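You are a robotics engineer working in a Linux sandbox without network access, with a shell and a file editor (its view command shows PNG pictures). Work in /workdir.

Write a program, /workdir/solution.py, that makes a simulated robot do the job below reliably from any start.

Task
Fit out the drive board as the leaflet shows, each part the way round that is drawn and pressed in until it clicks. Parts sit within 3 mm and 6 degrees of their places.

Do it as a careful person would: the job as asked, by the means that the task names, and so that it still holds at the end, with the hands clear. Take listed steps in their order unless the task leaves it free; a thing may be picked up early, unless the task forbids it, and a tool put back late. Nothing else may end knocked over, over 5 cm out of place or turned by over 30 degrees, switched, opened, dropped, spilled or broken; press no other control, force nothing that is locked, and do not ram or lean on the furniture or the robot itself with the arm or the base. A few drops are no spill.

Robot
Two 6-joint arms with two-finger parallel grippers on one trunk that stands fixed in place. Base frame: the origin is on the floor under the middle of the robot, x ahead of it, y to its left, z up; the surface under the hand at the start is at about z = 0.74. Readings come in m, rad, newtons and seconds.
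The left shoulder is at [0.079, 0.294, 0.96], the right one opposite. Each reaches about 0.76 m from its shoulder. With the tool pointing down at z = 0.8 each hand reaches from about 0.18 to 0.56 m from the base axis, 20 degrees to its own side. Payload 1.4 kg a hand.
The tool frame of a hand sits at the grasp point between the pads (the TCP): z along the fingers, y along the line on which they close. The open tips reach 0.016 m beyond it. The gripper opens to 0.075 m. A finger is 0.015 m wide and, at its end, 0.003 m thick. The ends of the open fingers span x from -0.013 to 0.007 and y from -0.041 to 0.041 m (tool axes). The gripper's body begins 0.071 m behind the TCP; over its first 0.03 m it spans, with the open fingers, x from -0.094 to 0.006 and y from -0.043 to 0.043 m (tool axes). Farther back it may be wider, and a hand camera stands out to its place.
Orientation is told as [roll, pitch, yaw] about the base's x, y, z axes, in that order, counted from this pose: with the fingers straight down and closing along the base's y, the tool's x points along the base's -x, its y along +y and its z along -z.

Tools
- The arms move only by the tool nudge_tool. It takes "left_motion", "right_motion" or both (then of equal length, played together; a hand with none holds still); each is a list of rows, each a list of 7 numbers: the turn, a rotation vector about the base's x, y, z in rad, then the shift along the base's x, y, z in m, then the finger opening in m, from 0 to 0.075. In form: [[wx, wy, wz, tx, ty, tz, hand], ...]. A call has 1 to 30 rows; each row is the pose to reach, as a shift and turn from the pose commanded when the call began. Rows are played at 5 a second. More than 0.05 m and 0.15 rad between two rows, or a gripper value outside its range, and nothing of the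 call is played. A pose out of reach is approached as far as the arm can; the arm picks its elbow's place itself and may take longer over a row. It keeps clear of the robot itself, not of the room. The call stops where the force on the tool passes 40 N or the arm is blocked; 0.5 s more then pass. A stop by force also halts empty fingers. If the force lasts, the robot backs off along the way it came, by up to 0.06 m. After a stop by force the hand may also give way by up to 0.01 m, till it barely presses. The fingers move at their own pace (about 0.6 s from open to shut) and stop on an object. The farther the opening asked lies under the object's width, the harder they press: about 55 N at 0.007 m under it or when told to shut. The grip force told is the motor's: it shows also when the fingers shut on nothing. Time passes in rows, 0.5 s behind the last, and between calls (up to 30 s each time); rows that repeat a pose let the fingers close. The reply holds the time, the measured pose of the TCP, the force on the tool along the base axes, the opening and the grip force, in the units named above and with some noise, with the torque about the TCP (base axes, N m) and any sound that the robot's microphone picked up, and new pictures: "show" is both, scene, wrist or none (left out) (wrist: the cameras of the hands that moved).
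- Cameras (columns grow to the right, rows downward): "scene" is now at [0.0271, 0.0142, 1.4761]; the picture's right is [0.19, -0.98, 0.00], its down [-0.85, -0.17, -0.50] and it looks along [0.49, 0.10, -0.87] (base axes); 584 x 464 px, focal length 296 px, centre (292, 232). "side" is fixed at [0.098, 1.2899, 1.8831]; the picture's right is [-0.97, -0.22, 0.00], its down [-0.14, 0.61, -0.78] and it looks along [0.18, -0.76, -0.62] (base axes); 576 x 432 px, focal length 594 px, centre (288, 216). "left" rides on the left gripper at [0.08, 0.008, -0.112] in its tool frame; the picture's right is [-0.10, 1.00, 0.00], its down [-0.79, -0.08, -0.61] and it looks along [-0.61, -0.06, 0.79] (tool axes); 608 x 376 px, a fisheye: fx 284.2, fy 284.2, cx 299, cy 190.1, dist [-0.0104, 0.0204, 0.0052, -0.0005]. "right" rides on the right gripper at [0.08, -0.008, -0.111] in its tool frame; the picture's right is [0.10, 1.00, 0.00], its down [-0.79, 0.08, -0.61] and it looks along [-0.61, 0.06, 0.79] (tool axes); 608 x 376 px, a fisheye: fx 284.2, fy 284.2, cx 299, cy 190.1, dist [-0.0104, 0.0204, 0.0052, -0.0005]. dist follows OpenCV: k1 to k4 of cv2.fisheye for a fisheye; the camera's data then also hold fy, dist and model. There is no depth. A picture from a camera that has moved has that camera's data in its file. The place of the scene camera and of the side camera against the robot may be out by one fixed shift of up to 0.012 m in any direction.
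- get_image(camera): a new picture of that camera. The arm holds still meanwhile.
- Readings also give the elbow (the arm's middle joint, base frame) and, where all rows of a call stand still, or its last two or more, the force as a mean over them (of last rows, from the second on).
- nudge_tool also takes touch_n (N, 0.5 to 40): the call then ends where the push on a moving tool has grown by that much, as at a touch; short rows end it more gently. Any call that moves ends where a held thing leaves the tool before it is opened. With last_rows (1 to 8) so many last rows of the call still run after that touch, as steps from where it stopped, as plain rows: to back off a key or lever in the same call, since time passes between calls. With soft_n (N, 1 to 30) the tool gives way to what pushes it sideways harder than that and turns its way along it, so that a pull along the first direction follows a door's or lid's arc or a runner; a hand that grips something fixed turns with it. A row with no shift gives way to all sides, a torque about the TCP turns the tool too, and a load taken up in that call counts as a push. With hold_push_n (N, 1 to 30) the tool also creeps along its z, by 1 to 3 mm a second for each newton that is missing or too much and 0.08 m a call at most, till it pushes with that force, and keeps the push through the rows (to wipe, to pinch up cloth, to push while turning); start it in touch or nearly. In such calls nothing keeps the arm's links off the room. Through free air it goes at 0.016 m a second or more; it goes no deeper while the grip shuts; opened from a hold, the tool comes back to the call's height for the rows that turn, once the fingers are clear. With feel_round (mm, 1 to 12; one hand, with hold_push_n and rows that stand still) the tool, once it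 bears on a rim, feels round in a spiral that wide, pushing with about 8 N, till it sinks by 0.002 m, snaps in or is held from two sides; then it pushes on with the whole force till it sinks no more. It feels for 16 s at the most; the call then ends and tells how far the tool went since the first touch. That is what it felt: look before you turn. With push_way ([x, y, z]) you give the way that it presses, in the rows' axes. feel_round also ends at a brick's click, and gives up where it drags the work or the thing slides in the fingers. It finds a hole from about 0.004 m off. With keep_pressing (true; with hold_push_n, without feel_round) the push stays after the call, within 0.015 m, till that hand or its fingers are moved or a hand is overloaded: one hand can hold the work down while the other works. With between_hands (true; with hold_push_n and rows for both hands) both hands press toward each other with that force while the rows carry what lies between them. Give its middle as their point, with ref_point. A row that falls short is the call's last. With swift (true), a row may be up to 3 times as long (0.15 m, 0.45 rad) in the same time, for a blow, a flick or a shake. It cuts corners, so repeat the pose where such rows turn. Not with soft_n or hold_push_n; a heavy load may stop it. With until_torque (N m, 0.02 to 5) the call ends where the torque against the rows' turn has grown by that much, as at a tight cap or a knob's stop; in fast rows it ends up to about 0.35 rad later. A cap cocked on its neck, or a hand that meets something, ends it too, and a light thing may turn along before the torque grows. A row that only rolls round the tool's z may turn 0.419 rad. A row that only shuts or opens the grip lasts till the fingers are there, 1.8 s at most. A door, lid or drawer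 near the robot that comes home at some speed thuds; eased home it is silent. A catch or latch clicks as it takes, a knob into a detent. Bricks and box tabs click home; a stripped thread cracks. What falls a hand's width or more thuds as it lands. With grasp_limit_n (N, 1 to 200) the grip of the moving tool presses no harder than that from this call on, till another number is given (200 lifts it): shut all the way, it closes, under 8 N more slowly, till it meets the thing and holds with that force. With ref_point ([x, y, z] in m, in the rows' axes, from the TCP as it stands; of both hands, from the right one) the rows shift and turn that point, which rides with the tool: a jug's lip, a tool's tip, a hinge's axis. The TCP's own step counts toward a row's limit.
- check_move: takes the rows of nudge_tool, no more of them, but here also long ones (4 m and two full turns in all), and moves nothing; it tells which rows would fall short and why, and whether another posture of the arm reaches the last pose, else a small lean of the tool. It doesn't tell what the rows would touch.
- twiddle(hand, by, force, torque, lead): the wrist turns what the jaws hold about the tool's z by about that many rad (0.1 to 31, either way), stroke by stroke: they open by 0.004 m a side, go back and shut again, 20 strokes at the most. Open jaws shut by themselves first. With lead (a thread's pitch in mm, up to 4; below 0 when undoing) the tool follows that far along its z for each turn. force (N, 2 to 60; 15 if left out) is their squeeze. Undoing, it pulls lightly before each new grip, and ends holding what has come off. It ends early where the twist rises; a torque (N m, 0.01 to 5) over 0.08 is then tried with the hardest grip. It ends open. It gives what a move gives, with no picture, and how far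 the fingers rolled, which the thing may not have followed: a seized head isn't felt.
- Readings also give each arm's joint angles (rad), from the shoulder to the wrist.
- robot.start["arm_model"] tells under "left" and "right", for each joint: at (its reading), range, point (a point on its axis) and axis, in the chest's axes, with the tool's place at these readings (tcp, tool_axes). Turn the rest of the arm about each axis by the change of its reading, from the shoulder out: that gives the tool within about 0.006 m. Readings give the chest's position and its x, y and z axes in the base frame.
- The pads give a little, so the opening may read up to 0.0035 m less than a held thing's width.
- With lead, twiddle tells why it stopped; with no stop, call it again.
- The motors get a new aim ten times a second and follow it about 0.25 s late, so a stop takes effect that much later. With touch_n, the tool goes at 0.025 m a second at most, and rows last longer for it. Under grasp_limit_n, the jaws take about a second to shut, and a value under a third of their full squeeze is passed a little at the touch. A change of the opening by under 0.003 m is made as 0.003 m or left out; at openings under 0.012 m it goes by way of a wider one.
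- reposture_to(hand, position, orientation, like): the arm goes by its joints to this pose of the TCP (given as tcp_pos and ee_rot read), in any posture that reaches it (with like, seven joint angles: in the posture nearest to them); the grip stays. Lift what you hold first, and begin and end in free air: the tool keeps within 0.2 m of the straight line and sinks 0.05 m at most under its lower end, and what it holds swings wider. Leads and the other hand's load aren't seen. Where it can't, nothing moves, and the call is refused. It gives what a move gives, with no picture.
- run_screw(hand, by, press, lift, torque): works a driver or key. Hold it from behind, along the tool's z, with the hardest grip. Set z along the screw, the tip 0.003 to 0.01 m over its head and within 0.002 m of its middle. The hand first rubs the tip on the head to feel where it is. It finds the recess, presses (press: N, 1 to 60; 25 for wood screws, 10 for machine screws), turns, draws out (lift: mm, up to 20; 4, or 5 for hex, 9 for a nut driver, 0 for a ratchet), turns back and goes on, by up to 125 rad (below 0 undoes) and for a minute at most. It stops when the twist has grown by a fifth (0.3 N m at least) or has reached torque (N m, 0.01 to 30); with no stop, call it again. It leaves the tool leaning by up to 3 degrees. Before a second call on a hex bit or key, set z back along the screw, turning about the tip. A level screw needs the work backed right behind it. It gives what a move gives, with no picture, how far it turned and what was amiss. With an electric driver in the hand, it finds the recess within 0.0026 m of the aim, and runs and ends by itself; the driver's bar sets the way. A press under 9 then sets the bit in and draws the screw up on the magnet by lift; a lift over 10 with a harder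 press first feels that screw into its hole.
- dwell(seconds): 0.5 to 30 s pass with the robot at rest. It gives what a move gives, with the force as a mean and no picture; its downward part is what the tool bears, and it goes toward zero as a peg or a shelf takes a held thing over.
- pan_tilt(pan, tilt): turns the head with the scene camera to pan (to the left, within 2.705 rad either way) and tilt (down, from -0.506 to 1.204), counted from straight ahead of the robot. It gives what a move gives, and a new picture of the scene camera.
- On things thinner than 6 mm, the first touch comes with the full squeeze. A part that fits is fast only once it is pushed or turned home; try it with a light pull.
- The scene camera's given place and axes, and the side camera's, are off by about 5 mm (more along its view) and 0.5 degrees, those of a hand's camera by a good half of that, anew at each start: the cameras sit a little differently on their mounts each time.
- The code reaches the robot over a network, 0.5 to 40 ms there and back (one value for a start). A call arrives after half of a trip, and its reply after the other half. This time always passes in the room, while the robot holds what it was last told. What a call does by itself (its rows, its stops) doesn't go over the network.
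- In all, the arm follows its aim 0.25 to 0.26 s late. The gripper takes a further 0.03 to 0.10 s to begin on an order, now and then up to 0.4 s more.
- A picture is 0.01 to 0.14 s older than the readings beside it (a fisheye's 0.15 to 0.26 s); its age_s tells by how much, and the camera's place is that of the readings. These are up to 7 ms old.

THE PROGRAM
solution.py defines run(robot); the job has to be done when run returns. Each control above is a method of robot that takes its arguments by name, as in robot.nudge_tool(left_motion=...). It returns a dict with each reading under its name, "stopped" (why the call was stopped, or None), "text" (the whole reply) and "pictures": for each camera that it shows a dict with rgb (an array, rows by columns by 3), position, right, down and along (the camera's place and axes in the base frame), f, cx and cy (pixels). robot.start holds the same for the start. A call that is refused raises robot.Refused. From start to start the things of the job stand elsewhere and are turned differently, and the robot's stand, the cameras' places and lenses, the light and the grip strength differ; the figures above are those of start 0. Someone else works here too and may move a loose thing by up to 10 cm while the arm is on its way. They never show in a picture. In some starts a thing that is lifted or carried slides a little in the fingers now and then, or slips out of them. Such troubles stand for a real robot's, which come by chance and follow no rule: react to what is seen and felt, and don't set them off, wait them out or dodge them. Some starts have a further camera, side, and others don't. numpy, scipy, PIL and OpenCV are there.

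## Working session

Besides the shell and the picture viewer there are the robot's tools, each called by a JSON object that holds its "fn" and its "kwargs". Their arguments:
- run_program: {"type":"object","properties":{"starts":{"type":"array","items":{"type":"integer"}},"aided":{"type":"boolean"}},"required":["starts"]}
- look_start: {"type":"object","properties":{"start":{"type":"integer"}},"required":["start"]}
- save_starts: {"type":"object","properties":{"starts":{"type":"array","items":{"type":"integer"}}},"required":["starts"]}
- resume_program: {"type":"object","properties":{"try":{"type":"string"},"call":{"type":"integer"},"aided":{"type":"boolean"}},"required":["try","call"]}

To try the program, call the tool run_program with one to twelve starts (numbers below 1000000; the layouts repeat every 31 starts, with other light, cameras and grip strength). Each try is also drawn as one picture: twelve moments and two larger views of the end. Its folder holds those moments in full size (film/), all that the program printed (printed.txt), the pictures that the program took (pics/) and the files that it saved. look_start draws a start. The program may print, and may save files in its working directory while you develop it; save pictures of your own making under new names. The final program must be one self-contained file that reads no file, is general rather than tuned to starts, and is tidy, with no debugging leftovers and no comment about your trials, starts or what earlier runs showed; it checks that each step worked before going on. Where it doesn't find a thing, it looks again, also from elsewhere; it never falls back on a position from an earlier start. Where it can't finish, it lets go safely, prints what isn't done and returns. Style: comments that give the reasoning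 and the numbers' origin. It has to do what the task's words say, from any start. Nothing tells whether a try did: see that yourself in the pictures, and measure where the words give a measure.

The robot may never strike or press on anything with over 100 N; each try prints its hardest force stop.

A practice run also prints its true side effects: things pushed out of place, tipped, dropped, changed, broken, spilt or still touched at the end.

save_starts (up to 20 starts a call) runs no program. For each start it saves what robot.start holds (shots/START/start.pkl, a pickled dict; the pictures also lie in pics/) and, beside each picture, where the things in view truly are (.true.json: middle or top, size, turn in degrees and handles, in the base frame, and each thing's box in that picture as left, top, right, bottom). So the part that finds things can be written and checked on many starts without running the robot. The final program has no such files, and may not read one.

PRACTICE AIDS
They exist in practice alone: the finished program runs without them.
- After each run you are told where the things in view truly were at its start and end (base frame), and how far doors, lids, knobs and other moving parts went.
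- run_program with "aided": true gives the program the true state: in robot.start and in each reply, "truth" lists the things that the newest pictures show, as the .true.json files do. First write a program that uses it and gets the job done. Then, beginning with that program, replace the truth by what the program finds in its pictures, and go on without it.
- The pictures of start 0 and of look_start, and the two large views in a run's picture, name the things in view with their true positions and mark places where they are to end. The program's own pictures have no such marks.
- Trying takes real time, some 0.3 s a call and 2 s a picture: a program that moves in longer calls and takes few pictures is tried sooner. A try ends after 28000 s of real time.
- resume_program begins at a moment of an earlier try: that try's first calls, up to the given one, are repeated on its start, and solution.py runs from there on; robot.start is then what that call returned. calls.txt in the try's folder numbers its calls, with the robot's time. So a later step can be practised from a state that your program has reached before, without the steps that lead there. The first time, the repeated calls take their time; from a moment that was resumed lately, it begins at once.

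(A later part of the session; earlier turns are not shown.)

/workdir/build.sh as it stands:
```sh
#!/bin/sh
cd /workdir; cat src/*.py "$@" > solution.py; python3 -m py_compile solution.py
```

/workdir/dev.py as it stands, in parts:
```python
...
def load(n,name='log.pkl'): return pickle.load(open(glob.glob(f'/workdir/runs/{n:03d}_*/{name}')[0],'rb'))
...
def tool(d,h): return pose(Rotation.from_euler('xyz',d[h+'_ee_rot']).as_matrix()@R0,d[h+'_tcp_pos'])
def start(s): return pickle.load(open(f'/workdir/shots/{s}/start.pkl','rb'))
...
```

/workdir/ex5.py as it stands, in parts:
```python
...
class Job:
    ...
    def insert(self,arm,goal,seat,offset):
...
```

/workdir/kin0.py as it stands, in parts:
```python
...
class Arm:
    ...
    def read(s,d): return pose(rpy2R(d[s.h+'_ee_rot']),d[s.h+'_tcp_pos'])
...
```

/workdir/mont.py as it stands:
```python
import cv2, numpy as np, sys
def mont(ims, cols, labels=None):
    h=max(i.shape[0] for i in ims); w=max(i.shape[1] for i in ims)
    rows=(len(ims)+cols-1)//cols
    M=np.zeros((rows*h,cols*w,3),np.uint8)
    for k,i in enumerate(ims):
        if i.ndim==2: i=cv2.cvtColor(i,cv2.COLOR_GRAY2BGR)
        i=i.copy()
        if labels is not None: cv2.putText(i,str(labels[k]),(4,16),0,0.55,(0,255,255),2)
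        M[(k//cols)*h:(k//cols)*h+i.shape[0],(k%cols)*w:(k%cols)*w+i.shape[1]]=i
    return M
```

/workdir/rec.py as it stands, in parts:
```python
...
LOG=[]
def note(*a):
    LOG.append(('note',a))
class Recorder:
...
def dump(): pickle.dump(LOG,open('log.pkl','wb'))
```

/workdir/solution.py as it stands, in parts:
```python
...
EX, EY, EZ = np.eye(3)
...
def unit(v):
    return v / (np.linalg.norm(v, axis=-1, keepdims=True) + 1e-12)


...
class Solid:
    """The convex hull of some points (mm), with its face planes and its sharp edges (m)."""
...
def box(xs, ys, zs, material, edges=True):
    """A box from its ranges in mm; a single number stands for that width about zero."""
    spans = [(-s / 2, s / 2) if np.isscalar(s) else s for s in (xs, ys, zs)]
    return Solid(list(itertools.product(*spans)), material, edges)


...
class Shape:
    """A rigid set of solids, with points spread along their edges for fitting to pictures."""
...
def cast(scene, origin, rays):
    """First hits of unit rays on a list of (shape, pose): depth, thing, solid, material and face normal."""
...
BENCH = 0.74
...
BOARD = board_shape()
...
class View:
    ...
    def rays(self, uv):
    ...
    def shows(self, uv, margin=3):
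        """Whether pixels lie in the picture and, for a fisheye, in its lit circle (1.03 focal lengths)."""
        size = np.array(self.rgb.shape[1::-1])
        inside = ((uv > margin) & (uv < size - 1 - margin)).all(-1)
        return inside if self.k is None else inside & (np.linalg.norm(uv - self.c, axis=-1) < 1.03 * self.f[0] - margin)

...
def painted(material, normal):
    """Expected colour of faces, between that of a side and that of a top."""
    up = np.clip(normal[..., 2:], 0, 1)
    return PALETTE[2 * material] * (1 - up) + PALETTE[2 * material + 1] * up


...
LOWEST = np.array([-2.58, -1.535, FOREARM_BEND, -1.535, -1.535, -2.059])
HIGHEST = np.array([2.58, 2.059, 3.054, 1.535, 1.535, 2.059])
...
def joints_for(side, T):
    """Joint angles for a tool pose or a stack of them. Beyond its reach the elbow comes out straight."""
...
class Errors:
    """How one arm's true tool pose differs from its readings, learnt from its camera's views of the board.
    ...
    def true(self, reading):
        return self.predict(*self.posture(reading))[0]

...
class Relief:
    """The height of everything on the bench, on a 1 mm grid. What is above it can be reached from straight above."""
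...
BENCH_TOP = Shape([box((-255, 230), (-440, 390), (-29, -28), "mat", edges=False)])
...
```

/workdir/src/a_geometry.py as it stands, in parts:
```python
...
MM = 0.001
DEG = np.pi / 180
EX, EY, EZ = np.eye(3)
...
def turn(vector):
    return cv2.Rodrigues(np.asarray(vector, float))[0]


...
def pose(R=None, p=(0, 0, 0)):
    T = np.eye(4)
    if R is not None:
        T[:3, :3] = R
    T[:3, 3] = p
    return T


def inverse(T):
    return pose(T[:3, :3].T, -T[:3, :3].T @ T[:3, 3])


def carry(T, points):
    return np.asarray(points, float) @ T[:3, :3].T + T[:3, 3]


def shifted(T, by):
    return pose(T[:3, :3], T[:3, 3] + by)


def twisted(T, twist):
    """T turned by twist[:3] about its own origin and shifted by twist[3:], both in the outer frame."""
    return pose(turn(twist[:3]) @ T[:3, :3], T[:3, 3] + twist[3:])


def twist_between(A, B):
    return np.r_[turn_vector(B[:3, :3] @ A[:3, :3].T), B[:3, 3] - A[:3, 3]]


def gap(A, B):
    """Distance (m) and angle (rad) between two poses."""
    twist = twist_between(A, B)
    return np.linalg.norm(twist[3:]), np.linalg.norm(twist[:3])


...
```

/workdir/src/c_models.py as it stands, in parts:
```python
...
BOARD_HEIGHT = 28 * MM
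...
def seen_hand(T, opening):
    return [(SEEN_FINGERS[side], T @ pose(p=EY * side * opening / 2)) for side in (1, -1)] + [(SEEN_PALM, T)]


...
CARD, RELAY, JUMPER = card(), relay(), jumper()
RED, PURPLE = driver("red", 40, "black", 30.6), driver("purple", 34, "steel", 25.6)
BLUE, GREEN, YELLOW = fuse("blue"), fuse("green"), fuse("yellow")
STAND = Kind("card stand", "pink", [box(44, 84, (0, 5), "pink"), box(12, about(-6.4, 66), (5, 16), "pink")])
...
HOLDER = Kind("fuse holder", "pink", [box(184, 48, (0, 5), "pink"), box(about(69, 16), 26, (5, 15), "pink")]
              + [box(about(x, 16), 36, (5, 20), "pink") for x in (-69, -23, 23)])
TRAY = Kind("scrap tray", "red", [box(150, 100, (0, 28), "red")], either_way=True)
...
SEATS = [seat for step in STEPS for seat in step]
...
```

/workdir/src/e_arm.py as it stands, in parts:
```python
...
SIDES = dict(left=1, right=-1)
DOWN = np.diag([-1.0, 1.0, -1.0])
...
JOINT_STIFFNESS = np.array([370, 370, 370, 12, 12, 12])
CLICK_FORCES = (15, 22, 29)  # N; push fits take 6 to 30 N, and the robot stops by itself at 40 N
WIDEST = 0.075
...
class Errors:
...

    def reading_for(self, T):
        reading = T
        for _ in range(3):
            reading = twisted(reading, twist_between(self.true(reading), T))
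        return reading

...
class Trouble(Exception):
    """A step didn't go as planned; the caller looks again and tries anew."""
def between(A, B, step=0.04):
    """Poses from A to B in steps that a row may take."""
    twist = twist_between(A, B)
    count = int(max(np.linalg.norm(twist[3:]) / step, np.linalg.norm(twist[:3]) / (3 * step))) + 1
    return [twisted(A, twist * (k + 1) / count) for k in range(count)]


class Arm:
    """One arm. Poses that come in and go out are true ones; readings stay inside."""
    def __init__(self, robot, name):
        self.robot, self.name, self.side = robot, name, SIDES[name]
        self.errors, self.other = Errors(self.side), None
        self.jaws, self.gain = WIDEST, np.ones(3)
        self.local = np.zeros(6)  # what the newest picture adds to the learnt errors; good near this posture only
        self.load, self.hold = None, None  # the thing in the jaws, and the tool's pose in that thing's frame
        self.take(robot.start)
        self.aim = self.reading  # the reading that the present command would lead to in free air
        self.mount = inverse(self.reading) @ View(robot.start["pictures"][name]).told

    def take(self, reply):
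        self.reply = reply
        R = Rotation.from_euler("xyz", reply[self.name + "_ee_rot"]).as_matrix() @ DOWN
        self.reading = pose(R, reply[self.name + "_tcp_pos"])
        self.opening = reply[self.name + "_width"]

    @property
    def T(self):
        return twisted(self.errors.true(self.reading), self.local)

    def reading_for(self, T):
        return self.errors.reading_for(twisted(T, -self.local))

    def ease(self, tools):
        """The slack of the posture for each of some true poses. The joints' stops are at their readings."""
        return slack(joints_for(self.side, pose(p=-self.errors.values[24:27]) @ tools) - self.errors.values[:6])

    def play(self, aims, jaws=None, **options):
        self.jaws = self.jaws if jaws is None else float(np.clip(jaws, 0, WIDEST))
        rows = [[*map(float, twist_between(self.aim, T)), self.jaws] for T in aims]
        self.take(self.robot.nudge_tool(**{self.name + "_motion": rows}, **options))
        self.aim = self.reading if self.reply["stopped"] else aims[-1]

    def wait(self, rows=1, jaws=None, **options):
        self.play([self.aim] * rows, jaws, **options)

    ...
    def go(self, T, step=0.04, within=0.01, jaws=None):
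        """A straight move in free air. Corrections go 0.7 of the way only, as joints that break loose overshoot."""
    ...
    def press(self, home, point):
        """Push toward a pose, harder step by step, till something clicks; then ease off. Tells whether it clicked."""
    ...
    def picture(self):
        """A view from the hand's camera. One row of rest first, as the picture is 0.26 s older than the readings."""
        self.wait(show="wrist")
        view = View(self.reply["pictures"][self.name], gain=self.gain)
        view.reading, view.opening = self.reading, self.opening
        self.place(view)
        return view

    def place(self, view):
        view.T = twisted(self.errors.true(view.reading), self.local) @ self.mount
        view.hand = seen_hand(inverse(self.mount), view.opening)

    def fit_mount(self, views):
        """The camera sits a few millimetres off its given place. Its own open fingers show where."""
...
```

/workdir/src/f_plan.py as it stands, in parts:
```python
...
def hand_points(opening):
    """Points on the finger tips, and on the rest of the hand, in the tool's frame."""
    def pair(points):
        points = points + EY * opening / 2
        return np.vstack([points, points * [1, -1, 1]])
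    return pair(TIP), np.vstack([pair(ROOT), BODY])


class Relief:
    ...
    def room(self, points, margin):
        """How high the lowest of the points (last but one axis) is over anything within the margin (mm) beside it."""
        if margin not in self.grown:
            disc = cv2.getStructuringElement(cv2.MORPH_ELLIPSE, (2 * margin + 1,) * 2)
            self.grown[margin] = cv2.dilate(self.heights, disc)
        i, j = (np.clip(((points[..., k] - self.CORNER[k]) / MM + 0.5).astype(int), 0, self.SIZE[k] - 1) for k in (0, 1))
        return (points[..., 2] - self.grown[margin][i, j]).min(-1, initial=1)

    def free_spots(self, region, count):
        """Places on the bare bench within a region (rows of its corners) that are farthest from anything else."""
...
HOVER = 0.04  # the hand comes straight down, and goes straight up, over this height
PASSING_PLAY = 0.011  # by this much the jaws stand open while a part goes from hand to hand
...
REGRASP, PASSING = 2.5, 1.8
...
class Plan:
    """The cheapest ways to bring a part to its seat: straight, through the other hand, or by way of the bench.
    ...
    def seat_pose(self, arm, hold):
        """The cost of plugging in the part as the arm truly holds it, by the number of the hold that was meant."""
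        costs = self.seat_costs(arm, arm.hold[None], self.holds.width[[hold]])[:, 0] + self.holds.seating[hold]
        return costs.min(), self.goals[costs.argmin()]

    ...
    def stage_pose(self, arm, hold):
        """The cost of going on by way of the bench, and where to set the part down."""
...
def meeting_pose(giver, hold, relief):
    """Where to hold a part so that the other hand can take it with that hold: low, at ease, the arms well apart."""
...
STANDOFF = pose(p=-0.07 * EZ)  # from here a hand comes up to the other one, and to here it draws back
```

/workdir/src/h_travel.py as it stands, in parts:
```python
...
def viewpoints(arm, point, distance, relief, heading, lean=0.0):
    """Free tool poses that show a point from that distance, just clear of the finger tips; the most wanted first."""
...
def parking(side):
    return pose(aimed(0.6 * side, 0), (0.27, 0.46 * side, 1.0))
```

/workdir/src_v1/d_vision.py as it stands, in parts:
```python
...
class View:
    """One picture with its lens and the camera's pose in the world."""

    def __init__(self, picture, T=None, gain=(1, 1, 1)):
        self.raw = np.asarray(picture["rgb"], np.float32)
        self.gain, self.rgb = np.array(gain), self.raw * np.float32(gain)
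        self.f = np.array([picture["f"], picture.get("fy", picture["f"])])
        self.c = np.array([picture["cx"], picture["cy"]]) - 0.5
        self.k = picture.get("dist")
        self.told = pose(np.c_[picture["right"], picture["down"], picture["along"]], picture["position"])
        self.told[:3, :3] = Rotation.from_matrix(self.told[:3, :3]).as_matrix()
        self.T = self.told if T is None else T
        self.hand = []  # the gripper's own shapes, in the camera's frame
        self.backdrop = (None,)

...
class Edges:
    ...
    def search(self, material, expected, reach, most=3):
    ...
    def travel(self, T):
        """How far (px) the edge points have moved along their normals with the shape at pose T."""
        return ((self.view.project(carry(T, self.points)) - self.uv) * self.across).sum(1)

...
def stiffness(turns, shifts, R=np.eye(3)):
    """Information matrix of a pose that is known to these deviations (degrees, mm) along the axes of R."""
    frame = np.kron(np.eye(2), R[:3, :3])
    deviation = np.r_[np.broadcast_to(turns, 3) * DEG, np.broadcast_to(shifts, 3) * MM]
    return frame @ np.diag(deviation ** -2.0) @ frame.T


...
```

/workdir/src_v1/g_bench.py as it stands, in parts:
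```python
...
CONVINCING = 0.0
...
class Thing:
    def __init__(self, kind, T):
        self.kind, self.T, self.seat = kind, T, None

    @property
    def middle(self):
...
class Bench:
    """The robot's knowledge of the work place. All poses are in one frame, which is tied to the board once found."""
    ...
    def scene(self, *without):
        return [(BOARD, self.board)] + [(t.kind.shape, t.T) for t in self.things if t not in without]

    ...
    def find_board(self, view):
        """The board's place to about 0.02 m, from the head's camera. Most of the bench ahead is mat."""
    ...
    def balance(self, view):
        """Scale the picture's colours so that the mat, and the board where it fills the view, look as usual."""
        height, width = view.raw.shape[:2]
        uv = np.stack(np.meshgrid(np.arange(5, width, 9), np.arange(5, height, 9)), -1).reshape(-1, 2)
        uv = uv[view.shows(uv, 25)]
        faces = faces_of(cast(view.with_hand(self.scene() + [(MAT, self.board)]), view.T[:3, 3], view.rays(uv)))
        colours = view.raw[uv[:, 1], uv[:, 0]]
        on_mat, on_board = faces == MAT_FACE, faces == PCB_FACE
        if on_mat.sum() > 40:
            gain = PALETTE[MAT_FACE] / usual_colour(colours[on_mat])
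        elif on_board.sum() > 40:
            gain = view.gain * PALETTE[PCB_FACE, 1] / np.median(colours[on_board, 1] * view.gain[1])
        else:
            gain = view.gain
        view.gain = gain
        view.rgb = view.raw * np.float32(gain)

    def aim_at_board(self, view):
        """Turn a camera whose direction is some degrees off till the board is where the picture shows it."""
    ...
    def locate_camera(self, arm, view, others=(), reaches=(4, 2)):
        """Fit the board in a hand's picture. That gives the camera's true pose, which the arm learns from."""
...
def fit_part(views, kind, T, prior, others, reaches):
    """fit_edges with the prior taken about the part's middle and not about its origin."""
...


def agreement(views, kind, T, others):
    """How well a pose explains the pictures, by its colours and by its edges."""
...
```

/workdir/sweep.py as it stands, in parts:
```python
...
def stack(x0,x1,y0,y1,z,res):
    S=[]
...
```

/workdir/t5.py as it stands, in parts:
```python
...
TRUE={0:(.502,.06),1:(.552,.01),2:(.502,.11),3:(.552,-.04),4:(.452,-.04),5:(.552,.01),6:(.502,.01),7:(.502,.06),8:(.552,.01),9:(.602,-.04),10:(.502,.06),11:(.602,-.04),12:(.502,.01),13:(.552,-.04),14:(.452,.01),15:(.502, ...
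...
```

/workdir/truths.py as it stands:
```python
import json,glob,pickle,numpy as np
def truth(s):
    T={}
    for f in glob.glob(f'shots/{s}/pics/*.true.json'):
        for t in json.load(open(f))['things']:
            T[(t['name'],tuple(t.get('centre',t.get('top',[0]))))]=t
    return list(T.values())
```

```bash
cd /workdir && python3 - <<'EOF'
import re
p='src/e_arm.py'; s=open(p).read()
s=s.replace('''        self.take(self.robot.nudge_tool(**{self.name + "_motion": rows}, **options))
''','''        reply = self.robot.nudge_tool(**{self.name + "_motion": rows}, **options)
        self.take(reply)
        self.other.take(reply)
''')
s=s.replace('''    def reading_for(self, T):
        return self.errors.reading_for(twisted(T, -self.local))
''','''    @property
    def load_pose(self):
        return self.T @ inverse(self.hold)

    def reading_for(self, T):
        return self.errors.reading_for(twisted(T, -self.local))
''')
s=s.replace("CLICK_FORCES = (15, 22, 29)","CLICK_FORCES = (15, 21, 26, 29, 29)")
open(p,'w').write(s)
p='src/g_bench.py'; s=open(p).read()
s=s.replace('''        self.kind, self.T, self.seat = kind, T, None
''','''        self.kind, self.T, self.seat = kind, T, None
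        self.sure = True  # False once a picture has shown that it isn't here any more
''')
s=s.replace('''        view.gain = gain
        view.rgb = view.raw * np.float32(gain)
''','''        if view.reliable_gain:
            # From picture to picture only the exposure changes, and by less than a third.
            gain = view.gain * np.clip(np.mean(gain / view.gain), 0.75, 1.33)
        view.rgb = view.raw * np.float32(gain)
        return gain
''')
open(p,'w').write(s)
p='src/d_vision.py'; s=open(p).read()
s=s.replace('''    def __init__(self, picture, T=None, gain=(1, 1, 1)):
        self.raw = np.asarray(picture["rgb"], np.float32)
        self.gain, self.rgb = np.array(gain), self.raw * np.float32(gain)
''','''    def __init__(self, picture, T=None, gain=None):
        self.raw = np.asarray(picture["rgb"], np.float32)
        self.reliable_gain, self.gain = gain is not None, np.ones(3) if gain is None else gain
        self.rgb = self.raw * np.float32(self.gain)
''')
open(p,'w').write(s)
p='src/e_arm.py'; s=open(p).read()
s=s.replace("self.jaws, self.gain = WIDEST, np.ones(3)","self.jaws, self.gain = WIDEST, None")
open(p,'w').write(s)
EOF
cat > src/i_job.py <<'EOF'
# ---------------------------------------------------------------- the job

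WANTED = {TRAY: 1, HOLDER: 1, CARD: 1, RED: 3, PURPLE: 3, BLUE: 1, GREEN: 1, YELLOW: 1, JUMPER: 1, RELAY: 2}
# Where parts may be set down: between the board and the bench's front edge, in the board's frame.
STAGE = np.array([(-0.215, -0.3, 0), (0, -0.3, 0), (0, 0.27, 0), (-0.215, 0.27, 0)])
# The first looks of the left hand: the point in the board's frame, the distance, and the tool's heading and lean.
FIRST_LOOKS = [((-0.16, 0.22), 0.3, 20, 0), ((0.07, 0.17), 0.3, -15, 0), ((-0.13, 0.03), 0.3, 0, 0), ((-0.02, 0.06), 0.27, -85, 10)]


class Job:
    def __init__(self, robot):
        self.robot, self.bench = robot, Bench()
        self.arms = [Arm(robot, name) for name in SIDES]
        self.arms[0].other, self.arms[1].other = self.arms[::-1]

    def park(self, arm):
        if gap(arm.T, parking(arm.side))[0] > 0.04:
            travel(arm, parking(arm.side), self.bench.relief())

    def survey(self):
        bench = self.bench
        for arm in self.arms:
            self.park(arm)
        bench.find_board(View(self.robot.pan_tilt(pan=0.0, tilt=1.0)["pictures"]["scene"]))
        relief, all_views = bench.relief(), []
        for arm in self.arms:
            views = []
            for (x, y), distance, heading, lean in FIRST_LOOKS:
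                point = carry(bench.board, (x, arm.side * y, -BOARD_HEIGHT))
                travel(arm, viewpoints(arm, point, distance, relief, arm.side * heading * DEG, lean * DEG)[0], relief)
                views.append(arm.picture())
                bench.balance(views[-1])
            self.park(arm)
            arm.fit_mount(views)
            for k in (2, 3, 1, 0):
                arm.local = np.zeros(6)
                arm.place(views[k])
                bench.balance(views[k])
                if not arm.errors.sights:
                    bench.aim_at_board(views[k])
                bench.locate_camera(arm, views[k], reaches=(10, 6, 3, 2))
                gain = bench.balance(views[k])
                arm.gain = gain if arm.gain is None else arm.gain
            arm.local = np.zeros(6)
            all_views += views
        for kind, count in WANTED.items():
            found = bench.search(kind, all_views, count)
            bench.things += [thing for _, thing in found[:count]]
            if kind is CARD:
                bench.things.append(Thing(STAND, found[0][1].T @ pose(p=-8 * MM * EZ)))

    def look(self, arm):
        """A picture from a hand. The board in it tells where the hand truly is, the part how it sits in the jaws."""
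        view, other = arm.picture(), arm.other
        view.hand += [(shape, inverse(view.T) @ T) for shape, T in seen_hand(other.T, other.opening)]
        bare = list(view.hand)
        view.hand += [(a.load.kind.shape, inverse(view.T) @ a.load_pose) for a in self.arms if a.load]
        self.bench.balance(view)
        view.placed = self.bench.locate_camera(arm, view, reaches=(8, 4, 2)) is not None
        view.hand = bare
        if arm.load:
            self.find_load(arm, view)
        return view

    def find_load(self, arm, view):
        """Between the pads a part can only slide, and turn about the line on which they close."""
        if arm.opening < arm.width - 4 * MM:
            raise Trouble(f"the {arm.load.kind.name} has slipped out of the {arm.name} hand")
        kind, others = arm.load.kind, self.bench.scene()
        prior = stiffness((0.7, 4, 0.7), (2.5, 0.4, 2.5), arm.T)
        fit = fit_part([view], kind, arm.load_pose, prior, others, (8, 4, 2))
        arm.hold = inverse(fit.T) @ arm.T
        return fit

    def refit(self, arm, thing):
        """Fit a thing that is at rest in a new picture. Without the board in view, it gives the hand's height."""
        view, others = self.look(arm), self.bench.scene(thing)
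        prior = stiffness((0.6, 0.6, 5), (4, 4, 0.8 if view.placed else 3))
        fit = fit_part([view], thing.kind, thing.T, prior, others, (8, 4, 2))
        score = agreement([view], thing.kind, fit.T, others)
        if score < CONVINCING:
            thing.sure = False
            raise Trouble(f"the {thing.kind.name} isn't where it was")
        rise = 0 if view.placed else (carry(fit.T, thing.kind.middle) - thing.middle)[2]
        arm.local[5] -= rise
        thing.T = shifted(fit.T, -rise * EZ)
        return score

    def pick(self, arm, thing, hold, width):
        relief = self.bench.relief(thing)
        plays = [play for play in (0.014, 0.01) if relief.room(carry(thing.T @ hold, hand_points(width + play)[0]), 3) > MM]
        travel(arm, shifted(thing.T @ hold, HOVER * EZ), self.bench.relief(), jaws=width + max(plays, default=0.007))
        planned = thing.T
        self.refit(arm, thing)
        if gap(planned @ hold, thing.T @ hold) > (0.008, 0):
            raise Trouble(f"the {thing.kind.name} lies otherwise than it seemed")
        arm.go(shifted(thing.T @ hold, 0.012 * EZ), step=0.015)
        self.refit(arm, thing)
        arm.go(thing.T @ hold, step=0.008, within=0.001)
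        self.grasp(arm, thing, thing.T, hold, width)
        self.bench.things.remove(thing)
        arm.go(shifted(arm.T, 0.036 * EZ), step=0.01)
        self.look(arm)

    def grasp(self, arm, thing, T, hold, width):
        """Shut the jaws on a part at pose T. They centre it, and the pads give by up to 3.5 mm."""
        opened = arm.jaws
        arm.wait(3, jaws=0)
        if not -4 * MM < arm.opening - width < 1.5 * MM:
            arm.wait(3, jaws=max(opened, arm.opening + 0.006))
            raise Trouble(f"the {arm.name} hand didn't get the {thing.kind.name} as meant")
        H = inverse(T) @ arm.T
        closing = hold[:3, 1]
        R = turn(np.cross(H[:3, 1], closing)) @ H[:3, :3]
        arm.load, arm.width = thing, width
        arm.hold = pose(R, H[:3, 3] + closing * ((hold - H)[:3, 3] @ closing))

    def let_go(self, arm):
        thing = arm.load
        thing.T = arm.load_pose
        arm.wait(2, jaws=arm.opening + 0.008)
        arm.load = None
        self.bench.things.append(thing)
        arm.go(shifted(arm.T, HOVER * EZ), step=0.012)
        return thing

    def set_down(self, arm, T):
        travel(arm, shifted(T, 0.02 * EZ) @ arm.hold, self.bench.relief())
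        self.look(arm)
        arm.go(T @ arm.hold, step=0.008, within=0.001)
        self.refit(arm, self.let_go(arm))

    def hand_over(self, giver, hold, width, meeting):
        """The other hand comes up along its fingers, guided by its own camera, and shuts before this one opens."""
        taker, thing, relief = giver.other, giver.load, self.bench.relief()
        travel(giver, meeting @ giver.hold, relief)
        self.look(giver)
        travel(taker, giver.load_pose @ hold @ STANDOFF, relief, jaws=width + PASSING_PLAY)
        for back, within in ((0.028, 0.01), (0, 0.001), (0, 0.001)):
            view = self.look(taker)
            prior = stiffness(1.2, 2 if view.placed else 4)
            seen = fit_part([view], thing.kind, giver.load_pose, prior, self.bench.scene(), (10, 6, 3, 2)).T
            target = seen @ hold @ pose(p=-back * EZ)
            if gap(taker.T, target)[0] > 1.2 * MM:
                taker.go(target, step=0.012, within=within)
        self.grasp(taker, thing, seen, hold, width)
        giver.wait(3, jaws=giver.width + PASSING_PLAY)
        giver.load = None
        giver.go(giver.T @ STANDOFF, step=0.015)
        self.park(giver)
        self.look(taker)

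    def line_up(self, arm, goal, heights):
        """Bring the held part to a pose from above, in steps, with a look after each. Tells how far off it is."""
        for height in heights + (0, 0, 0):
            arm.go(shifted(goal, height * EZ) @ arm.hold, step=0.01, within=0.0006 if height < 0.004 else 0.01)
            self.look(arm)
            miss = twist_between(arm.load_pose, goal)
            if height == 0 and np.linalg.norm(miss[3:5]) < 0.6 * MM and np.linalg.norm(miss[:3]) < 1.5 * DEG:
                break

    def plug(self, arm, seat, goal):
        kind = arm.load.kind
        travel(arm, shifted(goal, EZ * (seat.depth + 0.025)) @ arm.hold, self.bench.relief())
        self.look(arm)
        for attempt in range(3):
            self.line_up(arm, shifted(goal, EZ * (seat.depth + 2.5 * MM)), (0.006,))
            arm.play(between(arm.aim, twisted(arm.aim, twist_between(arm.load_pose, shifted(goal, 5 * MM * EZ)) * [0, 0, 0, 0, 0, 1]), 0.004))
            if arm.press(goal @ arm.hold, inverse(arm.hold)[:3, 3]):
                self.look(arm)
                thing = self.let_go(arm)
                thing.T, thing.seat = goal, seat
                self.refit(arm, thing)
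                return
            arm.go(shifted(arm.T, EZ * (seat.depth + 0.008)), step=0.008)
            self.look(arm)
        raise Trouble(f"the {kind.name} didn't click in")

    def fit(self, seat):
        bench = self.bench
        thing = [t for t in bench.things if t.kind is seat.kind and t.seat is None][0]
        for attempt in range(4):
            relief = bench.relief(thing)
            plan = Plan(self.arms, seat.kind, bench.board @ seat.T, relief, relief.free_spots(carry(bench.board, STAGE), 4))
            cost, arm, number = plan.pick(thing.T)
            if cost == np.inf:
                raise Trouble("out of reach")
            self.park(arm.other)
            self.pick(arm, thing, plan.holds.T[number], plan.holds.width[number])
            while arm.load:
                cost, goal = plan.seat_pose(arm, number)
                takers = plan.takers(arm, number) if cost > PASSING + 0.5 else []
                stage_cost, stage = plan.stage_pose(arm, number) if min([cost] + [c for c, _ in takers]) > REGRASP + 2 else (np.inf, None)
                for taker_cost, taker in takers:
                    if taker_cost < min(cost, stage_cost) and (meeting := meeting_pose(arm, plan.holds.T[taker], relief)) is not None:
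                        self.hand_over(arm, plan.holds.T[taker], plan.holds.width[taker], meeting)
                        arm, number = arm.other, taker
                        break
                else:
                    if cost <= stage_cost:
                        return self.plug(arm, seat, goal)
                    self.set_down(arm, stage)
EOF
cat > dbg.py <<'EOF'
import traceback
U=np.array([DEG]*3+[MM]*3)
np.set_printoptions(precision=1,suppress=True,linewidth=220)
VERB=[2]
def say(level,*a):
    if level<=VERB[0]: print(*a)
    note('say',' '.join(map(str,a)))
def desc(t): return f"lean {np.arccos(np.clip(-t[2,2],-1,1))/DEG:.0f} az {np.arctan2(t[1,2],t[0,2])/DEG:.0f} close {np.round(t[:3,1],1)} at {np.round(t[:3,3]*1000)}"
def wrap(cls,name):
    def deco(f):
        old=getattr(cls,name); setattr(cls,name,lambda *a,**k:f(old,*a,**k))
    return deco
@wrap(Job,'look')
def _(old,s,arm):
    T0=arm.T; H0=arm.hold if arm.load else None; s.last_fit=None; view=old(s,arm)
    txt=f"  t{arm.reply['time_s']:.0f} look {arm.name[0]} cam {twist_between(T0,arm.T)/U if view.placed else None}"
    if arm.load: txt+=f" held {twist_between(inverse(H0),inverse(arm.hold))/U} {s.last_fit.share:.2f} {s.last_fit.count} w{arm.opening*1000:.1f}"
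    note('look','',arm.name,view.T,arm.mount,view.rgb.mean((0,1))/view.raw.mean((0,1)),arm.load and (arm.load.kind.name,arm.load_pose),s.bench.board,[(t.kind.name,t.T) for t in s.bench.things],arm.other.T,arm.other.load and (arm.other.load.kind.name,arm.other.load_pose))
    say(3,txt); return view
@wrap(Job,'find_load')
def _(old,s,*a):
    s.last_fit=old(s,*a); return s.last_fit
@wrap(Job,'refit')
def _(old,s,arm,thing):
    T=thing.T; sc=old(s,arm,thing); say(2,f'  refit {twist_between(T,thing.T)/U} {sc:.2f} local {arm.local/U}'); note('part',thing.kind.name,thing.T); return sc
@wrap(Job,'grasp')
def _(old,s,arm,thing,T,hold,width):
    m=twist_between(inverse(arm.T)@T@hold,np.eye(4))/U
    try: old(s,arm,thing,T,hold,width)
    finally: say(1,f"t{arm.reply['time_s']:.0f} grasp {arm.name} {desc(arm.T)} miss {m} w {width*1000:.1f}/{arm.opening*1000:.1f}")
@wrap(Job,'plug')
def _(old,s,arm,seat,goal):
    s.goal=goal; say(1,f"t{arm.reply['time_s']:.0f} plug {arm.name} {desc(goal@arm.hold)}"); old(s,arm,seat,goal)
@wrap(Job,'line_up')
def _(old,s,arm,goal,*a):
    n=len(LOG); r=old(s,arm,goal,*a); say(1,f"  lined {twist_between(goal,arm.load_pose)/U} looks {sum(e[0]=='note' and e[1][0]=='look' for e in LOG[n:])} share {s.last_fit.share:.2f}"); return r
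@wrap(Job,'let_go')
def _(old,s,arm):
    if hasattr(s,'goal'): say(2,f"  let go at {twist_between(s.goal,arm.load_pose)/U}")
    return old(s,arm)
@wrap(Arm,'press')
def _(old,arm,home,point):
    n=len(LOG); H=arm.reading_for(home); z0=twist_between(H,arm.reading)/U; f0=np.array(arm.reply[arm.name+'_wrist_force']); r=old(arm,home,point); txt=f'  press {r} from {z0} F{f0}'
    for e in LOG[n:]:
        if e[0]=='nudge_tool':
            d=e[2]; T=pose(Rotation.from_euler("xyz",d[arm.name+"_ee_rot"]).as_matrix()@DOWN,d[arm.name+'_tcp_pos'])
            txt+=f"\n     {twist_between(H,T)/U} F{np.array(d[arm.name+'_wrist_force'])} {d.get('heard') or ''} {d['stopped'] or ''}"
    say(2,txt); return r
@wrap(Arm,'play')
def _(old,arm,*a,**k):
    old(arm,*a,**k); d=arm.reply
    if d['stopped'] or (d.get('heard') and 'snap' not in str(d['heard'])): say(1,f"  !! t{d['time_s']:.0f} {arm.name} stopped {d['stopped']} heard {d.get('heard')}")
EOF
cat > ex6.py <<'EOF'
def run(robot):
    try:
        job=Job(Recorder(robot)); job.survey(); VERB[0]=2
        for k in (0,1,7,8,10,12):
            seat=SEATS[k]; say(0,'=====',seat.name,seat.kind.name)
            try: job.fit(seat)
            except Exception as e:
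                say(0,repr(e),traceback.format_exc()[-500:] if not isinstance(e,Trouble) else '',[a.reply['text'][-300:] for a in job.arms][0])
                if any(a.load for a in job.arms): break
                for a in job.arms:
                    try: job.park(a)
                    except Trouble as e: say(0,repr(e))
    finally: dump()
EOF
./build.sh rec.py dbg.py ex6.py; cat t6.py | head -40; python3 - <<'EOF'
import pickle
L=pickle.load(open('/workdir/runs/010_start4/log.pkl','rb'))
for e in L[1:4]:
    if e[0]!='note': print(e[0],{k:(v if k!='pictures' else list(v)) for k,v in e[2].items()}); break
import sys; sys.path.insert(0,'/workdir')
from truths import truth
print(truth(4)[:6])
EOF
```

```text
from dev import *
class Fake:
    def __init__(s,d): s.start=d
def replay(n,s,show=False):
    log=loads(n,s); bench=Bench(); scene=View(pic(log[0][1])); bench.find_board(scene); out=[]; arms={}
    for h in SIDES:
        ds=[d for t,d in log if t==h]; rb=Fake(ds[0]); a=Arm(rb,h); arms[h]=a; vs=[]
        for d in ds:
            rb.nudge_tool=lambda **k:d
            vs.append(a.picture())
        m0=a.mount
        for v in vs: bench.balance(v)
        a.fit_mount(vs)
        if show: print(s,h,'mount',(a.mount-m0)[:3,3]/MM)
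        for k in (2,3,1,0):
            v=vs[k]; a.place(v); T0=v.T; bench.balance(v)
            if not a.errors.sights: bench.aim_at_board(v)
            T1=v.T; f=bench.locate_camera(a,v,reaches=(10,6,3,2))
            if show: print('  ',k,twist_between(T0,T1)[:3]/DEG,twist_between(T1,v.T)/[DEG,DEG,DEG,MM,MM,MM],f and (round(f.share,2),f.count),v.gain)
            bench.balance(v)
        out+=vs
    return bench,arms,out,scene,log
if __name__=='__main__':
    for s in (0,9,14,21,2,11):
        t=time.time(); r=replay(8,s,True); print(time.time()-t)
        cv2.imwrite(f'v/s{s}.png',mont([overlay(v,[(BOARD,r[0].board)],f=500) for v in r[2]],4))
nudge_tool {'stopped': None, 'text': "time_s: 4.2\nleft_tcp_pos: [0.2693, 0.4608, 1.0028]\nleft_ee_rot: [0.0, -0.004, 0.602]\nleft_wrist_force: [3.5, 2.7, 1.9]\nleft_torque: [-0.03, 0.0, -0.07]\nleft_width: 0.075\nleft_grip_force: 0.1\nleft_joint angles: [-0.648, 0.136, 0.0, 1.59, 1.412, 1.571, -0.045]\nleft_elbow: [0.1041, 0.3338, 1.222]\nright_tcp_pos: [0.3379, -0.204, 0.9713]\nright_ee_rot: [0.005, -0.002, 0.004]\nright_wrist_force: [0.5, 0.7, -0.1]\nright_torque: [0.0, -0.01, -0.05]\nright_width: 0.075\nright_grip_force: 0.0\nright_joint angles: [0.288, 0.241, 0.0, 1.588, 1.309, 1.566, 0.284]\nright_elbow: [0.1401, -0.2761, 1.2161]\nleft joints allow a turn about the tool's z of: [2.094, -2.094]\nchest position: [-0.0001, -0.0001, 0.9599]\nchest axes: [[1.0, 0.0, 0.0], [0.0, 1.0, 0.0], [0.0, 0.0, 1.0]]\nhead pan, tilt: [0.117, 1.047]", 'time_s': 4.2, 'left_tcp_pos': [0.2693, 0.4608, 1.0028], 'left_ee_rot': [0.0, -0.004, 0.602], 'left_wrist_force': [3.5, 2.7, 1.9], 'left_torque': [-0.03, 0.0, -0.07], 'left_width': 0.075, 'left_grip_force': 0.1, 'left_joint angles': [-0.648, 0.136, 0.0, 1.59, 1.412, 1.571, -0.045], 'left_elbow':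 [0.1041, 0.3338, 1.222], 'right_tcp_pos': [0.3379, -0.204, 0.9713], 'right_ee_rot': [0.005, -0.002, 0.004], 'right_wrist_force': [0.5, 0.7, -0.1], 'right_torque': [0.0, -0.01, -0.05], 'right_width': 0.075, 'right_grip_force': 0.0, 'right_joint angles': [0.288, 0.241, 0.0, 1.588, 1.309, 1.566, 0.284], 'right_elbow': [0.1401, -0.2761, 1.2161], "left joints allow a turn about the tool's z of": [2.094, -2.094], 'chest position': [-0.0001, -0.0001, 0.9599], 'chest axes': [[1.0, 0.0, 0.0], [0.0, 1.0, 0.0], [0.0, 0.0, 1.0]], 'head pan, tilt': [0.117, 1.047], 'truth': [{'name': 'processor card', 'centre': [0.488, -0.266, 0.776], 'size': [0.08, 0.012, 0.056], 'yaw': -81.0, 'tilt': 1, 'foot_top_z': [0.748, 0.804]}, {'name': 'motor driver', 'centre': [0.258, 0.163, 0.755], 'size': [0.03, 0.04, 0.031], 'yaw': -57.0, 'tilt': 0, 'foot_top_z': [0.74, 0.771]}, {'name': 'motor driver', 'centre': [0.307, 0.108, 0.755], 'size': [0.03, 0.04, 0.031], 'yaw': -87.0, 'tilt': 0, 'foot_top_z': [0.74, 0.771]}, {'name': 'motor driver', 'centre': [0.265, -0.204, 0.755], 'size': [0.03, 0.04, 0.031], 'yaw': 51.0, 'tilt': 0, 'foot_top_z': [0.74, 0.771]}, {'name': 'motor driver', 'centre': [0.306, -0.101, 0.753], 'size': [0.03, 0.034, 0.026], 'yaw': 63.0, 'tilt': 0, 'foot_top_z': [0.74, 0.766]}, {'name': 'motor driver', 'centre': [0.24, -0.081, 0.753], 'size': [0.03, 0.034, 0.026], 'yaw': -17.0, 'tilt': 0, 'foot_top_z': [0.74, 0.766]}, {'name': 'motor driver', 'centre': [0.422, -0.221, 0.753], 'size': [0.03, 0.034, 0.026], 'yaw': -58.0, 'tilt': 0, 'foot_top_z': [0.74, 0.766]}, {'name': 'blade fuse', 'centre': [0.264, 0.23, 0.745], 'size': [0.01, 0.03, 0.034], 'yaw': 33.0, 'tilt': 88, 'foot_top_z': [0.739, 0.751]}, {'name': 'blade fuse', 'centre': [0.278, 0.024, 0.745], 'size': [0.01, 0.03, 0.034], 'yaw':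 -173.0, 'tilt': 88, 'foot_top_z': [0.739, 0.751]}, {'name': 'blade fuse', 'centre': [0.589, 0.188, 0.745], 'size': [0.01, 0.03, 0.034], 'yaw': 103.0, 'tilt': 88, 'foot_top_z': [0.739, 0.751]}, {'name': 'plug-in relay', 'centre': [0.368, -0.279, 0.754], 'size': [0.028, 0.028, 0.036], 'yaw': 21.0, 'tilt': 90, 'foot_top_z': [0.74, 0.768]}, {'name': 'plug-in relay', 'centre': [0.565, -0.283, 0.754], 'size': [0.028, 0.028, 0.036], 'yaw': 98.0, 'tilt': 90, 'foot_top_z': [0.74, 0.768]}, {'name': 'loop jumper', 'centre': [0.588, 0.074, 0.747], 'size': [0.014, 0.022, 0.034], 'yaw': -104.0, 'tilt': 90, 'foot_top_z': [0.74, 0.754]}, {'name': 'shipping label', 'centre': [0.373, 0.45, 0.815], 'size': [0.062, 0.1, 0.0], 'yaw': -90.0, 'tilt': 0, 'foot_top_z': [0.814, 0.816]}, {'name': 'label feeder', 'centre': [0.406, 0.45, 0.777], 'size': [0.12, 0.118, 0.075], 'yaw': -90.0, 'tilt': 0, 'foot_top_z': [0.74, 0.815]}, {'name': 'card stand', 'centre': [0.49, -0.266, 0.748], 'size': [0.084, 0.044, 0.016], 'yaw': -81.0, 'tilt': 0, 'foot_top_z': [0.74, 0.756]}], 'pictures': []}
[{'name': 'processor card', 'centre': [0.488, -0.266, 0.776], 'size': [0.08, 0.012, 0.056], 'yaw': -81.0, 'tilt': 1, 'foot_top_z': [0.748, 0.804], 'box': [89, 235, 135, 272]}, {'name': 'motor driver', 'centre': [0.258, 0.163, 0.755], 'size': [0.03, 0.04, 0.031], 'yaw': -57.0, 'tilt': 0, 'foot_top_z': [0.74, 0.771], 'box': [340, 39, 380, 81]}, {'name': 'motor driver', 'centre': [0.307, 0.108, 0.755], 'size': [0.03, 0.04, 0.031], 'yaw': -87.0, 'tilt': 0, 'foot_top_z': [0.74, 0.771], 'box': [303, 85, 331, 120]}, {'name': 'motor driver', 'centre': [0.265, -0.204, 0.755], 'size': [0.03, 0.04, 0.031], 'yaw': 51.0, 'tilt': 0, 'foot_top_z': [0.74, 0.771], 'box': [72, 97, 102, 135]}, {'name': 'motor driver', 'centre': [0.306,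 -0.101, 0.753], 'size': [0.03, 0.034, 0.026], 'yaw': 63.0, 'tilt': 0, 'foot_top_z': [0.74, 0.766], 'box': [144, 112, 170, 144]}, {'name': 'motor driver', 'centre': [0.24, -0.081, 0.753], 'size': [0.03, 0.034, 0.026], 'yaw': -17.0, 'tilt': 0, 'foot_top_z': [0.74, 0.766], 'box': [141, 60, 173, 93]}]
```

```bash
cd /workdir && cat > fake.py <<'EOF'
"""A crude kinematic stand-in for the robot, to shake out program errors."""
from dev import *
from t5 import TRUE
class Refused(Exception): pass
def inside(shape,T,pts,tol):
    p=carry(inverse(T),pts); out=np.zeros(len(p),bool)
    for s in shape.solids: out|=(p@s.planes[:,:3].T+s.planes[:,3]).max(1)<-tol
    return out
class FakeRobot:
    Refused=Refused
    def __init__(s,layout,seed=0,move=0,slip=0,drop=0):
        s.rng=np.random.default_rng(seed); s.start=start(layout); s.B=pose(p=(*TRUE[layout],.768)); s.time=0; s.move,s.slip,s.drop=move,slip,drop
        s.err={h:Errors(SIDES[h]) for h in SIDES}
        for e in s.err.values(): e.values=e.values+e.SPREAD*s.rng.normal(size=len(e.SPREAD))*.6
        s.read={h:tool(s.start,h) for h in SIDES}; s.cmd=dict(s.read); s.w={h:.075 for h in SIDES}; s.held={h:None for h in SIDES}
        s.mount={h:inverse(s.read[h])@View(s.start['pictures'][h]).told for h in SIDES}
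        s.things=[]; fuses=[BLUE,GREEN,YELLOW]
        for t in truth(layout):
            n=t['name'].split()[-1]; c=np.array(t['centre'] if 'centre' in t else t['top'])
            k={'card':CARD,'relay':RELAY,'jumper':JUMPER,'tray':TRAY,'holder':HOLDER,'stand':STAND}.get(n) or (n=='fuse' and fuses.pop()) or (n=='driver' and (RED if t['size'][1]>.037 else PURPLE))
            if not k: continue
            rest=pose(p=EZ*.008) if k is CARD else max(k.rests,key=lambda r:r[0][2,2])[0] if k in(RED,PURPLE,TRAY,HOLDER,STAND) else max(k.rests,key=lambda r:abs(r[0][2,1]))[0]
            yaw=t['yaw']+(0 if k in(TRAY,HOLDER) else 90)
            s.things.append(Thing(k,pose(turn(EZ*yaw*DEG),(*c[:2],BENCH))@shifted(rest,-carry(rest,k.middle)*[1,1,0])))
        for k,n in WANTED.items():
            if sum(t.kind is k for t in s.things)<n: print('fake lacks',k.name)
        s.leaf=Shape([Solid([(x+190,y,z) for y in ys for x,z in((0,-28),(3,-28),(130,197),(133,197))],'white') for ys in((-130,200),(-520,-220))])
    def T(s,h): return s.err[h].true(s.read[h])
    def render(s,p,T):
        v=View(p,T); H,W=v.raw.shape[:2]; uv=np.stack(np.meshgrid(np.arange(W),np.arange(H)),-1).reshape(-1,2)
        sc=[(BENCH_TOP,s.B@pose(np.diag([1.3,1.3,1]).clip(0,1))),(BOARD,s.B),(s.leaf,s.B),(Shape([box((-300,900),2000,(-40,-28.5),'mat',False)]),s.B)]+[(t.kind.shape,t.T) for t in s.things]+[x for h in SIDES for x in seen_hand(s.T(h),s.w[h])]
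        hits=cast(sc,T[:3,3],v.rays(uv)); im=np.where(hits[3][:,None]>=0,painted(hits[3],hits[4]),90)*v.shows(uv,-1)[:,None]
        im=cv2.GaussianBlur(im.reshape(H,W,3),(0,0),.7)*[.9,.85,.8]+s.rng.normal(0,1.5,(H,W,3))
        return np.uint8(im.clip(0,255))
    def reply(s,show=(),**k):
        d=dict(time_s=s.time,stopped=None,text='',pictures={}); d.update(k)
        for h in SIDES:
            d[h+'_tcp_pos']=s.read[h][:3,3].tolist(); d[h+'_ee_rot']=Rotation.from_matrix(s.read[h][:3,:3]@DOWN).as_euler('xyz').tolist(); d[h+'_width']=s.w[h]; d[h+'_wrist_force']=[0,0,0]; d[h+'_grip_force']=55*bool(s.held[h])
        for h in show:
            C=s.read[h]@s.mount[h]; p=dict(s.start['pictures'][h],position=C[:3,3],right=C[:3,0],down=C[:3,1],along=C[:3,2])
            p['rgb']=s.render(p,s.T(h)@s.mount[h]); d['pictures'][h]=p
        return d
    def pan_tilt(s,pan,tilt):
        p=dict(s.start['pictures']['scene']); C=pose(turn(EZ*pan)@turn(EY*tilt)@np.array([[0,0,1],[-1,0,0],[0,-1,0.]]),(.03,0,1.476))
        p.update(position=C[:3,3],right=C[:3,0],down=C[:3,1],along=C[:3,2]); p['rgb']=s.render(p,shifted(C,[.004,-.005,.003])); d=s.reply(); d['pictures']['scene']=p; return d
    def settle(s,t,rest=None):
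        rest=max(t.kind.rests,key=lambda r:r[0][2,:3]@t.T[2,:3])[0] if rest is None else rest
        R=turn(np.cross(t.T[:3,:3]@rest[2,:3],EZ))@t.T[:3,:3]; yaw=R@rest[:3,:3].T; m=t.middle
        z=BENCH+BOARD_HEIGHT*(np.abs(m[:2]-s.B[:2,3])<(.092,.125)).all()
        t.T=pose(turn(EZ*np.arctan2(yaw[1,0],yaw[0,0])),(*m[:2],z))@shifted(rest,-carry(rest,t.kind.middle)*[1,1,0])
    def jaws(s,h,w):
        o='left' if h=='right' else 'right'
        if s.held[h]:
            t=s.held[h][0]
            if w>s.w[h]+.001:
                s.held[h]=None; s.w[h]=w
                if not t.seat and not s.held[o]:
                    if carry(t.T,t.kind.shape.corners)[:,2].min()>BENCH+.004: print('FAKE: let go from',carry(t.T,t.kind.shape.corners)[:,2].min())
                    s.settle(t)
            return
        if w<s.w[h]:
            T=s.T(h); g=np.array([(x,0,z) for x in(-.006,0,.006) for z in(0,.005,.01,.015)])
            for t in s.things:
                if np.linalg.norm(t.middle-T[:3,3])>.08: continue
                e=[]
                for sg in(1,-1):
                    e.append(min(cast([(t.kind.shape,t.T)],carry(T,p+EY*sg*s.w[h]/2),-sg*T[None,:3,1])[0][0] for p in g))
                if sum(e)<s.w[h]:
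                    if not t.seat and not(s.held[o] and s.held[o][0] is t): t.T=shifted(t.T,T[:3,1]*(e[0]-e[1])/2)
                    s.w[h]=s.w[h]-sum(e)-.001; s.held[h]=[t,inverse(T)@t.T]; return
        s.w[h]=w
    def nudge_tool(s,left_motion=None,right_motion=None,show=None,**k):
        h='left' if left_motion else 'right'; rows=np.array(left_motion or right_motion); c0=s.cmd[h]; last=c0; heard=None; stopped=None
        if not 1<=len(rows)<=30 or rows[:,6].min()<0 or rows[:,6].max()>.075: raise Refused('rows')
        for r in rows:
            T=twisted(c0,r[:6]); d,a=gap(last,T); last=T
            if d>.05 or a>.15: raise Refused(f'step {d} {a}')
        for r in rows:
            T=twisted(c0,r[:6]); s.time+=.2; q=joints_for(SIDES[h],T)
            if np.minimum(q-LOWEST-[0,0,.02,0,0,0],HIGHEST-q).min()<0: print('FAKE: out of reach',q); break
            before=s.T(h); s.cmd[h]=s.read[h]=T; s.jaws(h,r[6]); H=s.held[h]; moved=gap(before,s.T(h))[0]
            if H:
                t=H[0]
                if t.seat: s.read[h]=s.err[h].reading_for(t.T@inverse(H[1])); continue
                if moved>.02 and s.rng.random()<s.slip: H[1]=pose(turn(EY*s.rng.normal()*.1),(s.rng.normal()*.002,0,.003))@H[1]; print('FAKE: slip')
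                t.T=s.T(h)@H[1]
                if moved>.02 and s.rng.random()<s.drop:
                    s.held[h]=None; s.w[h]=0; s.settle(t,t.kind.rests[s.rng.integers(len(t.kind.rests))][0]); stopped='held thing left the tool'; print('FAKE: drop',t.middle); break
                for seat in SEATS:
                    G=s.B@seat.T; off=t.T[:3,3]-G[:3,3]
                    if seat.kind is t.kind and np.abs(off[:2]).max()<.012 and off[2]<seat.depth:
                        G=min((G@pose(turn(EZ*a)) for a in(0,np.pi)[:1+t.kind.either_way]),key=lambda G:gap(G,t.T)[1])
                        floor=0 if np.abs(off[:2]).max()<.0018 and gap(G,t.T)[1]<.07 else seat.depth
                        if off[2]<floor-.004*(floor==0):
                            if floor==0: t.seat=seat; heard='snap'; t.T=G
                        if off[2]<max(floor,.005) and not t.seat: t.T=shifted(t.T,EZ*(max(floor,.005)-off[2]))
                        s.read[h]=s.err[h].reading_for(t.T@inverse(H[1]))
            tips,rest=hand_points(round(s.w[h],4)); P=carry(s.T(h),np.vstack([tips,rest]))
            if P[:,2].min()<BENCH-.001: print('FAKE: bench hit',P[:,2].min())
            if inside(BOARD,s.B,P,.001).any() or inside(s.leaf,s.B,P,0).any(): print('FAKE: board/leaflet hit',s.time)
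            for t in s.things:
                if (not H or t is not H[0]) and np.linalg.norm(t.middle-s.T(h)[:3,3])<.2 and inside(t.kind.shape,t.T,P,.001).any():
                    way=(s.T(h)-before)[:3,3]
                    if s.w[h]<.003 and not t.seat and abs(way[2])<.5*moved:
                        for _ in range(60):
                            if inside(t.kind.shape,t.T,P,0).any(): t.T=twisted(t.T,np.r_[0,0,s.rng.normal()*.02,unit(way*[1,1,0])*.001])
                    else: print('FAKE: hit',t.kind.name,round(s.time,1))
                if not H and not t.seat and t.kind.grips and t.kind is not CARD and .08<np.linalg.norm(t.middle-s.T(h)[:3,3])<.12 and not any(x and x[0] is t for x in s.held.values()) and s.rng.random()<s.move:
                    R=Relief([(BOARD,s.B),(s.leaf,s.B)]+[(u.kind.shape,u.T) for u in s.things if u is not t])
                    for _ in range(20):
                        N=twisted(t.T,np.r_[0,0,s.rng.uniform(-1,1),s.rng.uniform(-.07,.07,2),0]); m=carry(N,t.kind.middle)
                        if R.room(m[None],40)>0 and m[0]>s.B[0,3]-.23: t.T=N; print('FAKE: moved',t.kind.name); break
        s.time+=.5
        if stopped: s.cmd[h]=s.read[h]
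        return s.reply([h] if show=='wrist' else (),heard=heard,stopped=stopped)
if __name__=='__main__':
    G={}; exec(compile(open('solution.py').read(),'solution.py','exec'),G)
    kw=dict(a.split('=') for a in sys.argv[2:]); rb=FakeRobot(int(sys.argv[1]),**{k:eval(v) for k,v in kw.items()}); os.chdir('/tmp'); t0=time.time()
    G['run'](rb); print('FAKE seated',sum(t.seat is not None for t in rb.things),'time',rb.time,time.time()-t0)
EOF
(timeout 560 python3 fake.py 4 > /tmp/f4.txt 2>&1; cut -c1-200 /tmp/f4.txt | head -90)
```

```text
===== CPU processor card
  refit [ 0.  -0.2 -0.   0.3  0.  -0.1] 1.01 local [-0.  -0.   0.   0.2 -0.   0.1]
  refit [-0.1  0.1 -0.  -0.3 -0.2  0. ] 1.05 local [-0.  -0.  -0.  -0.   0.   0.1]
t49 grasp right lean 24 az 99 close [-1.  -0.2 -0. ] at [ 483. -266.  785.] miss [-0.  0.  0.  0.  0. -0.] w 11.8/10.8
t51 plug right lean 24 az 90 close [-1.  0. -0.] at [519. -39. 806.]
  lined [ 0.  -0.1 -0.   0.  -0.   0.1] looks 2 share 0.81
FAKE: board/leaflet hit 59.70000000000019
FAKE: board/leaflet hit 59.90000000000019
FAKE: board/leaflet hit 60.10000000000019
FAKE: board/leaflet hit 60.300000000000196
FAKE: board/leaflet hit 60.5000000000002
FAKE: board/leaflet hit 61.2000000000002
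FAKE: bench hit 0.7378045885352271
FAKE: board/leaflet hit 61.400000000000205
FAKE: bench hit 0.7297304989046082
FAKE: board/leaflet hit 61.60000000000021
FAKE: bench hit 0.7270636044736827
FAKE: board/leaflet hit 61.80000000000021
FAKE: bench hit 0.7270636044736827
FAKE: board/leaflet hit 62.00000000000021
FAKE: bench hit 0.7270636044736827
FAKE: board/leaflet hit 62.200000000000216
FAKE: bench hit 0.7173256983045403
FAKE: board/leaflet hit 62.90000000000022
FAKE: bench hit 0.7075901594440307
FAKE: board/leaflet hit 63.10000000000022
FAKE: bench hit 0.6978565027861457
FAKE: board/leaflet hit 63.300000000000225
FAKE: bench hit 0.6978565027861457
FAKE: board/leaflet hit 63.50000000000023
FAKE: bench hit 0.6978565027861457
FAKE: board/leaflet hit 63.70000000000023
IndexError('list index out of range') reading_for(home); z0=twist_between(H,arm.reading)/U; f0=np.array(arm.reply[arm.name+'_wrist_force']); r=old(arm,home,point); txt=f'  press {r} from {z0} F{f0}'
                                                                                                                               ~~~^^^^^^^^^^^^^^^^
  File "solution.py", line 768, in press
    self.play(between(self.aim, ramp[0], 0.01) + ramp[1:] + ramp[-1:] * 2)
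                                ~~~~^^^
IndexError: list index out of range
 
FAKE seated 0 time 64.20000000000023 66.97792983055115
```

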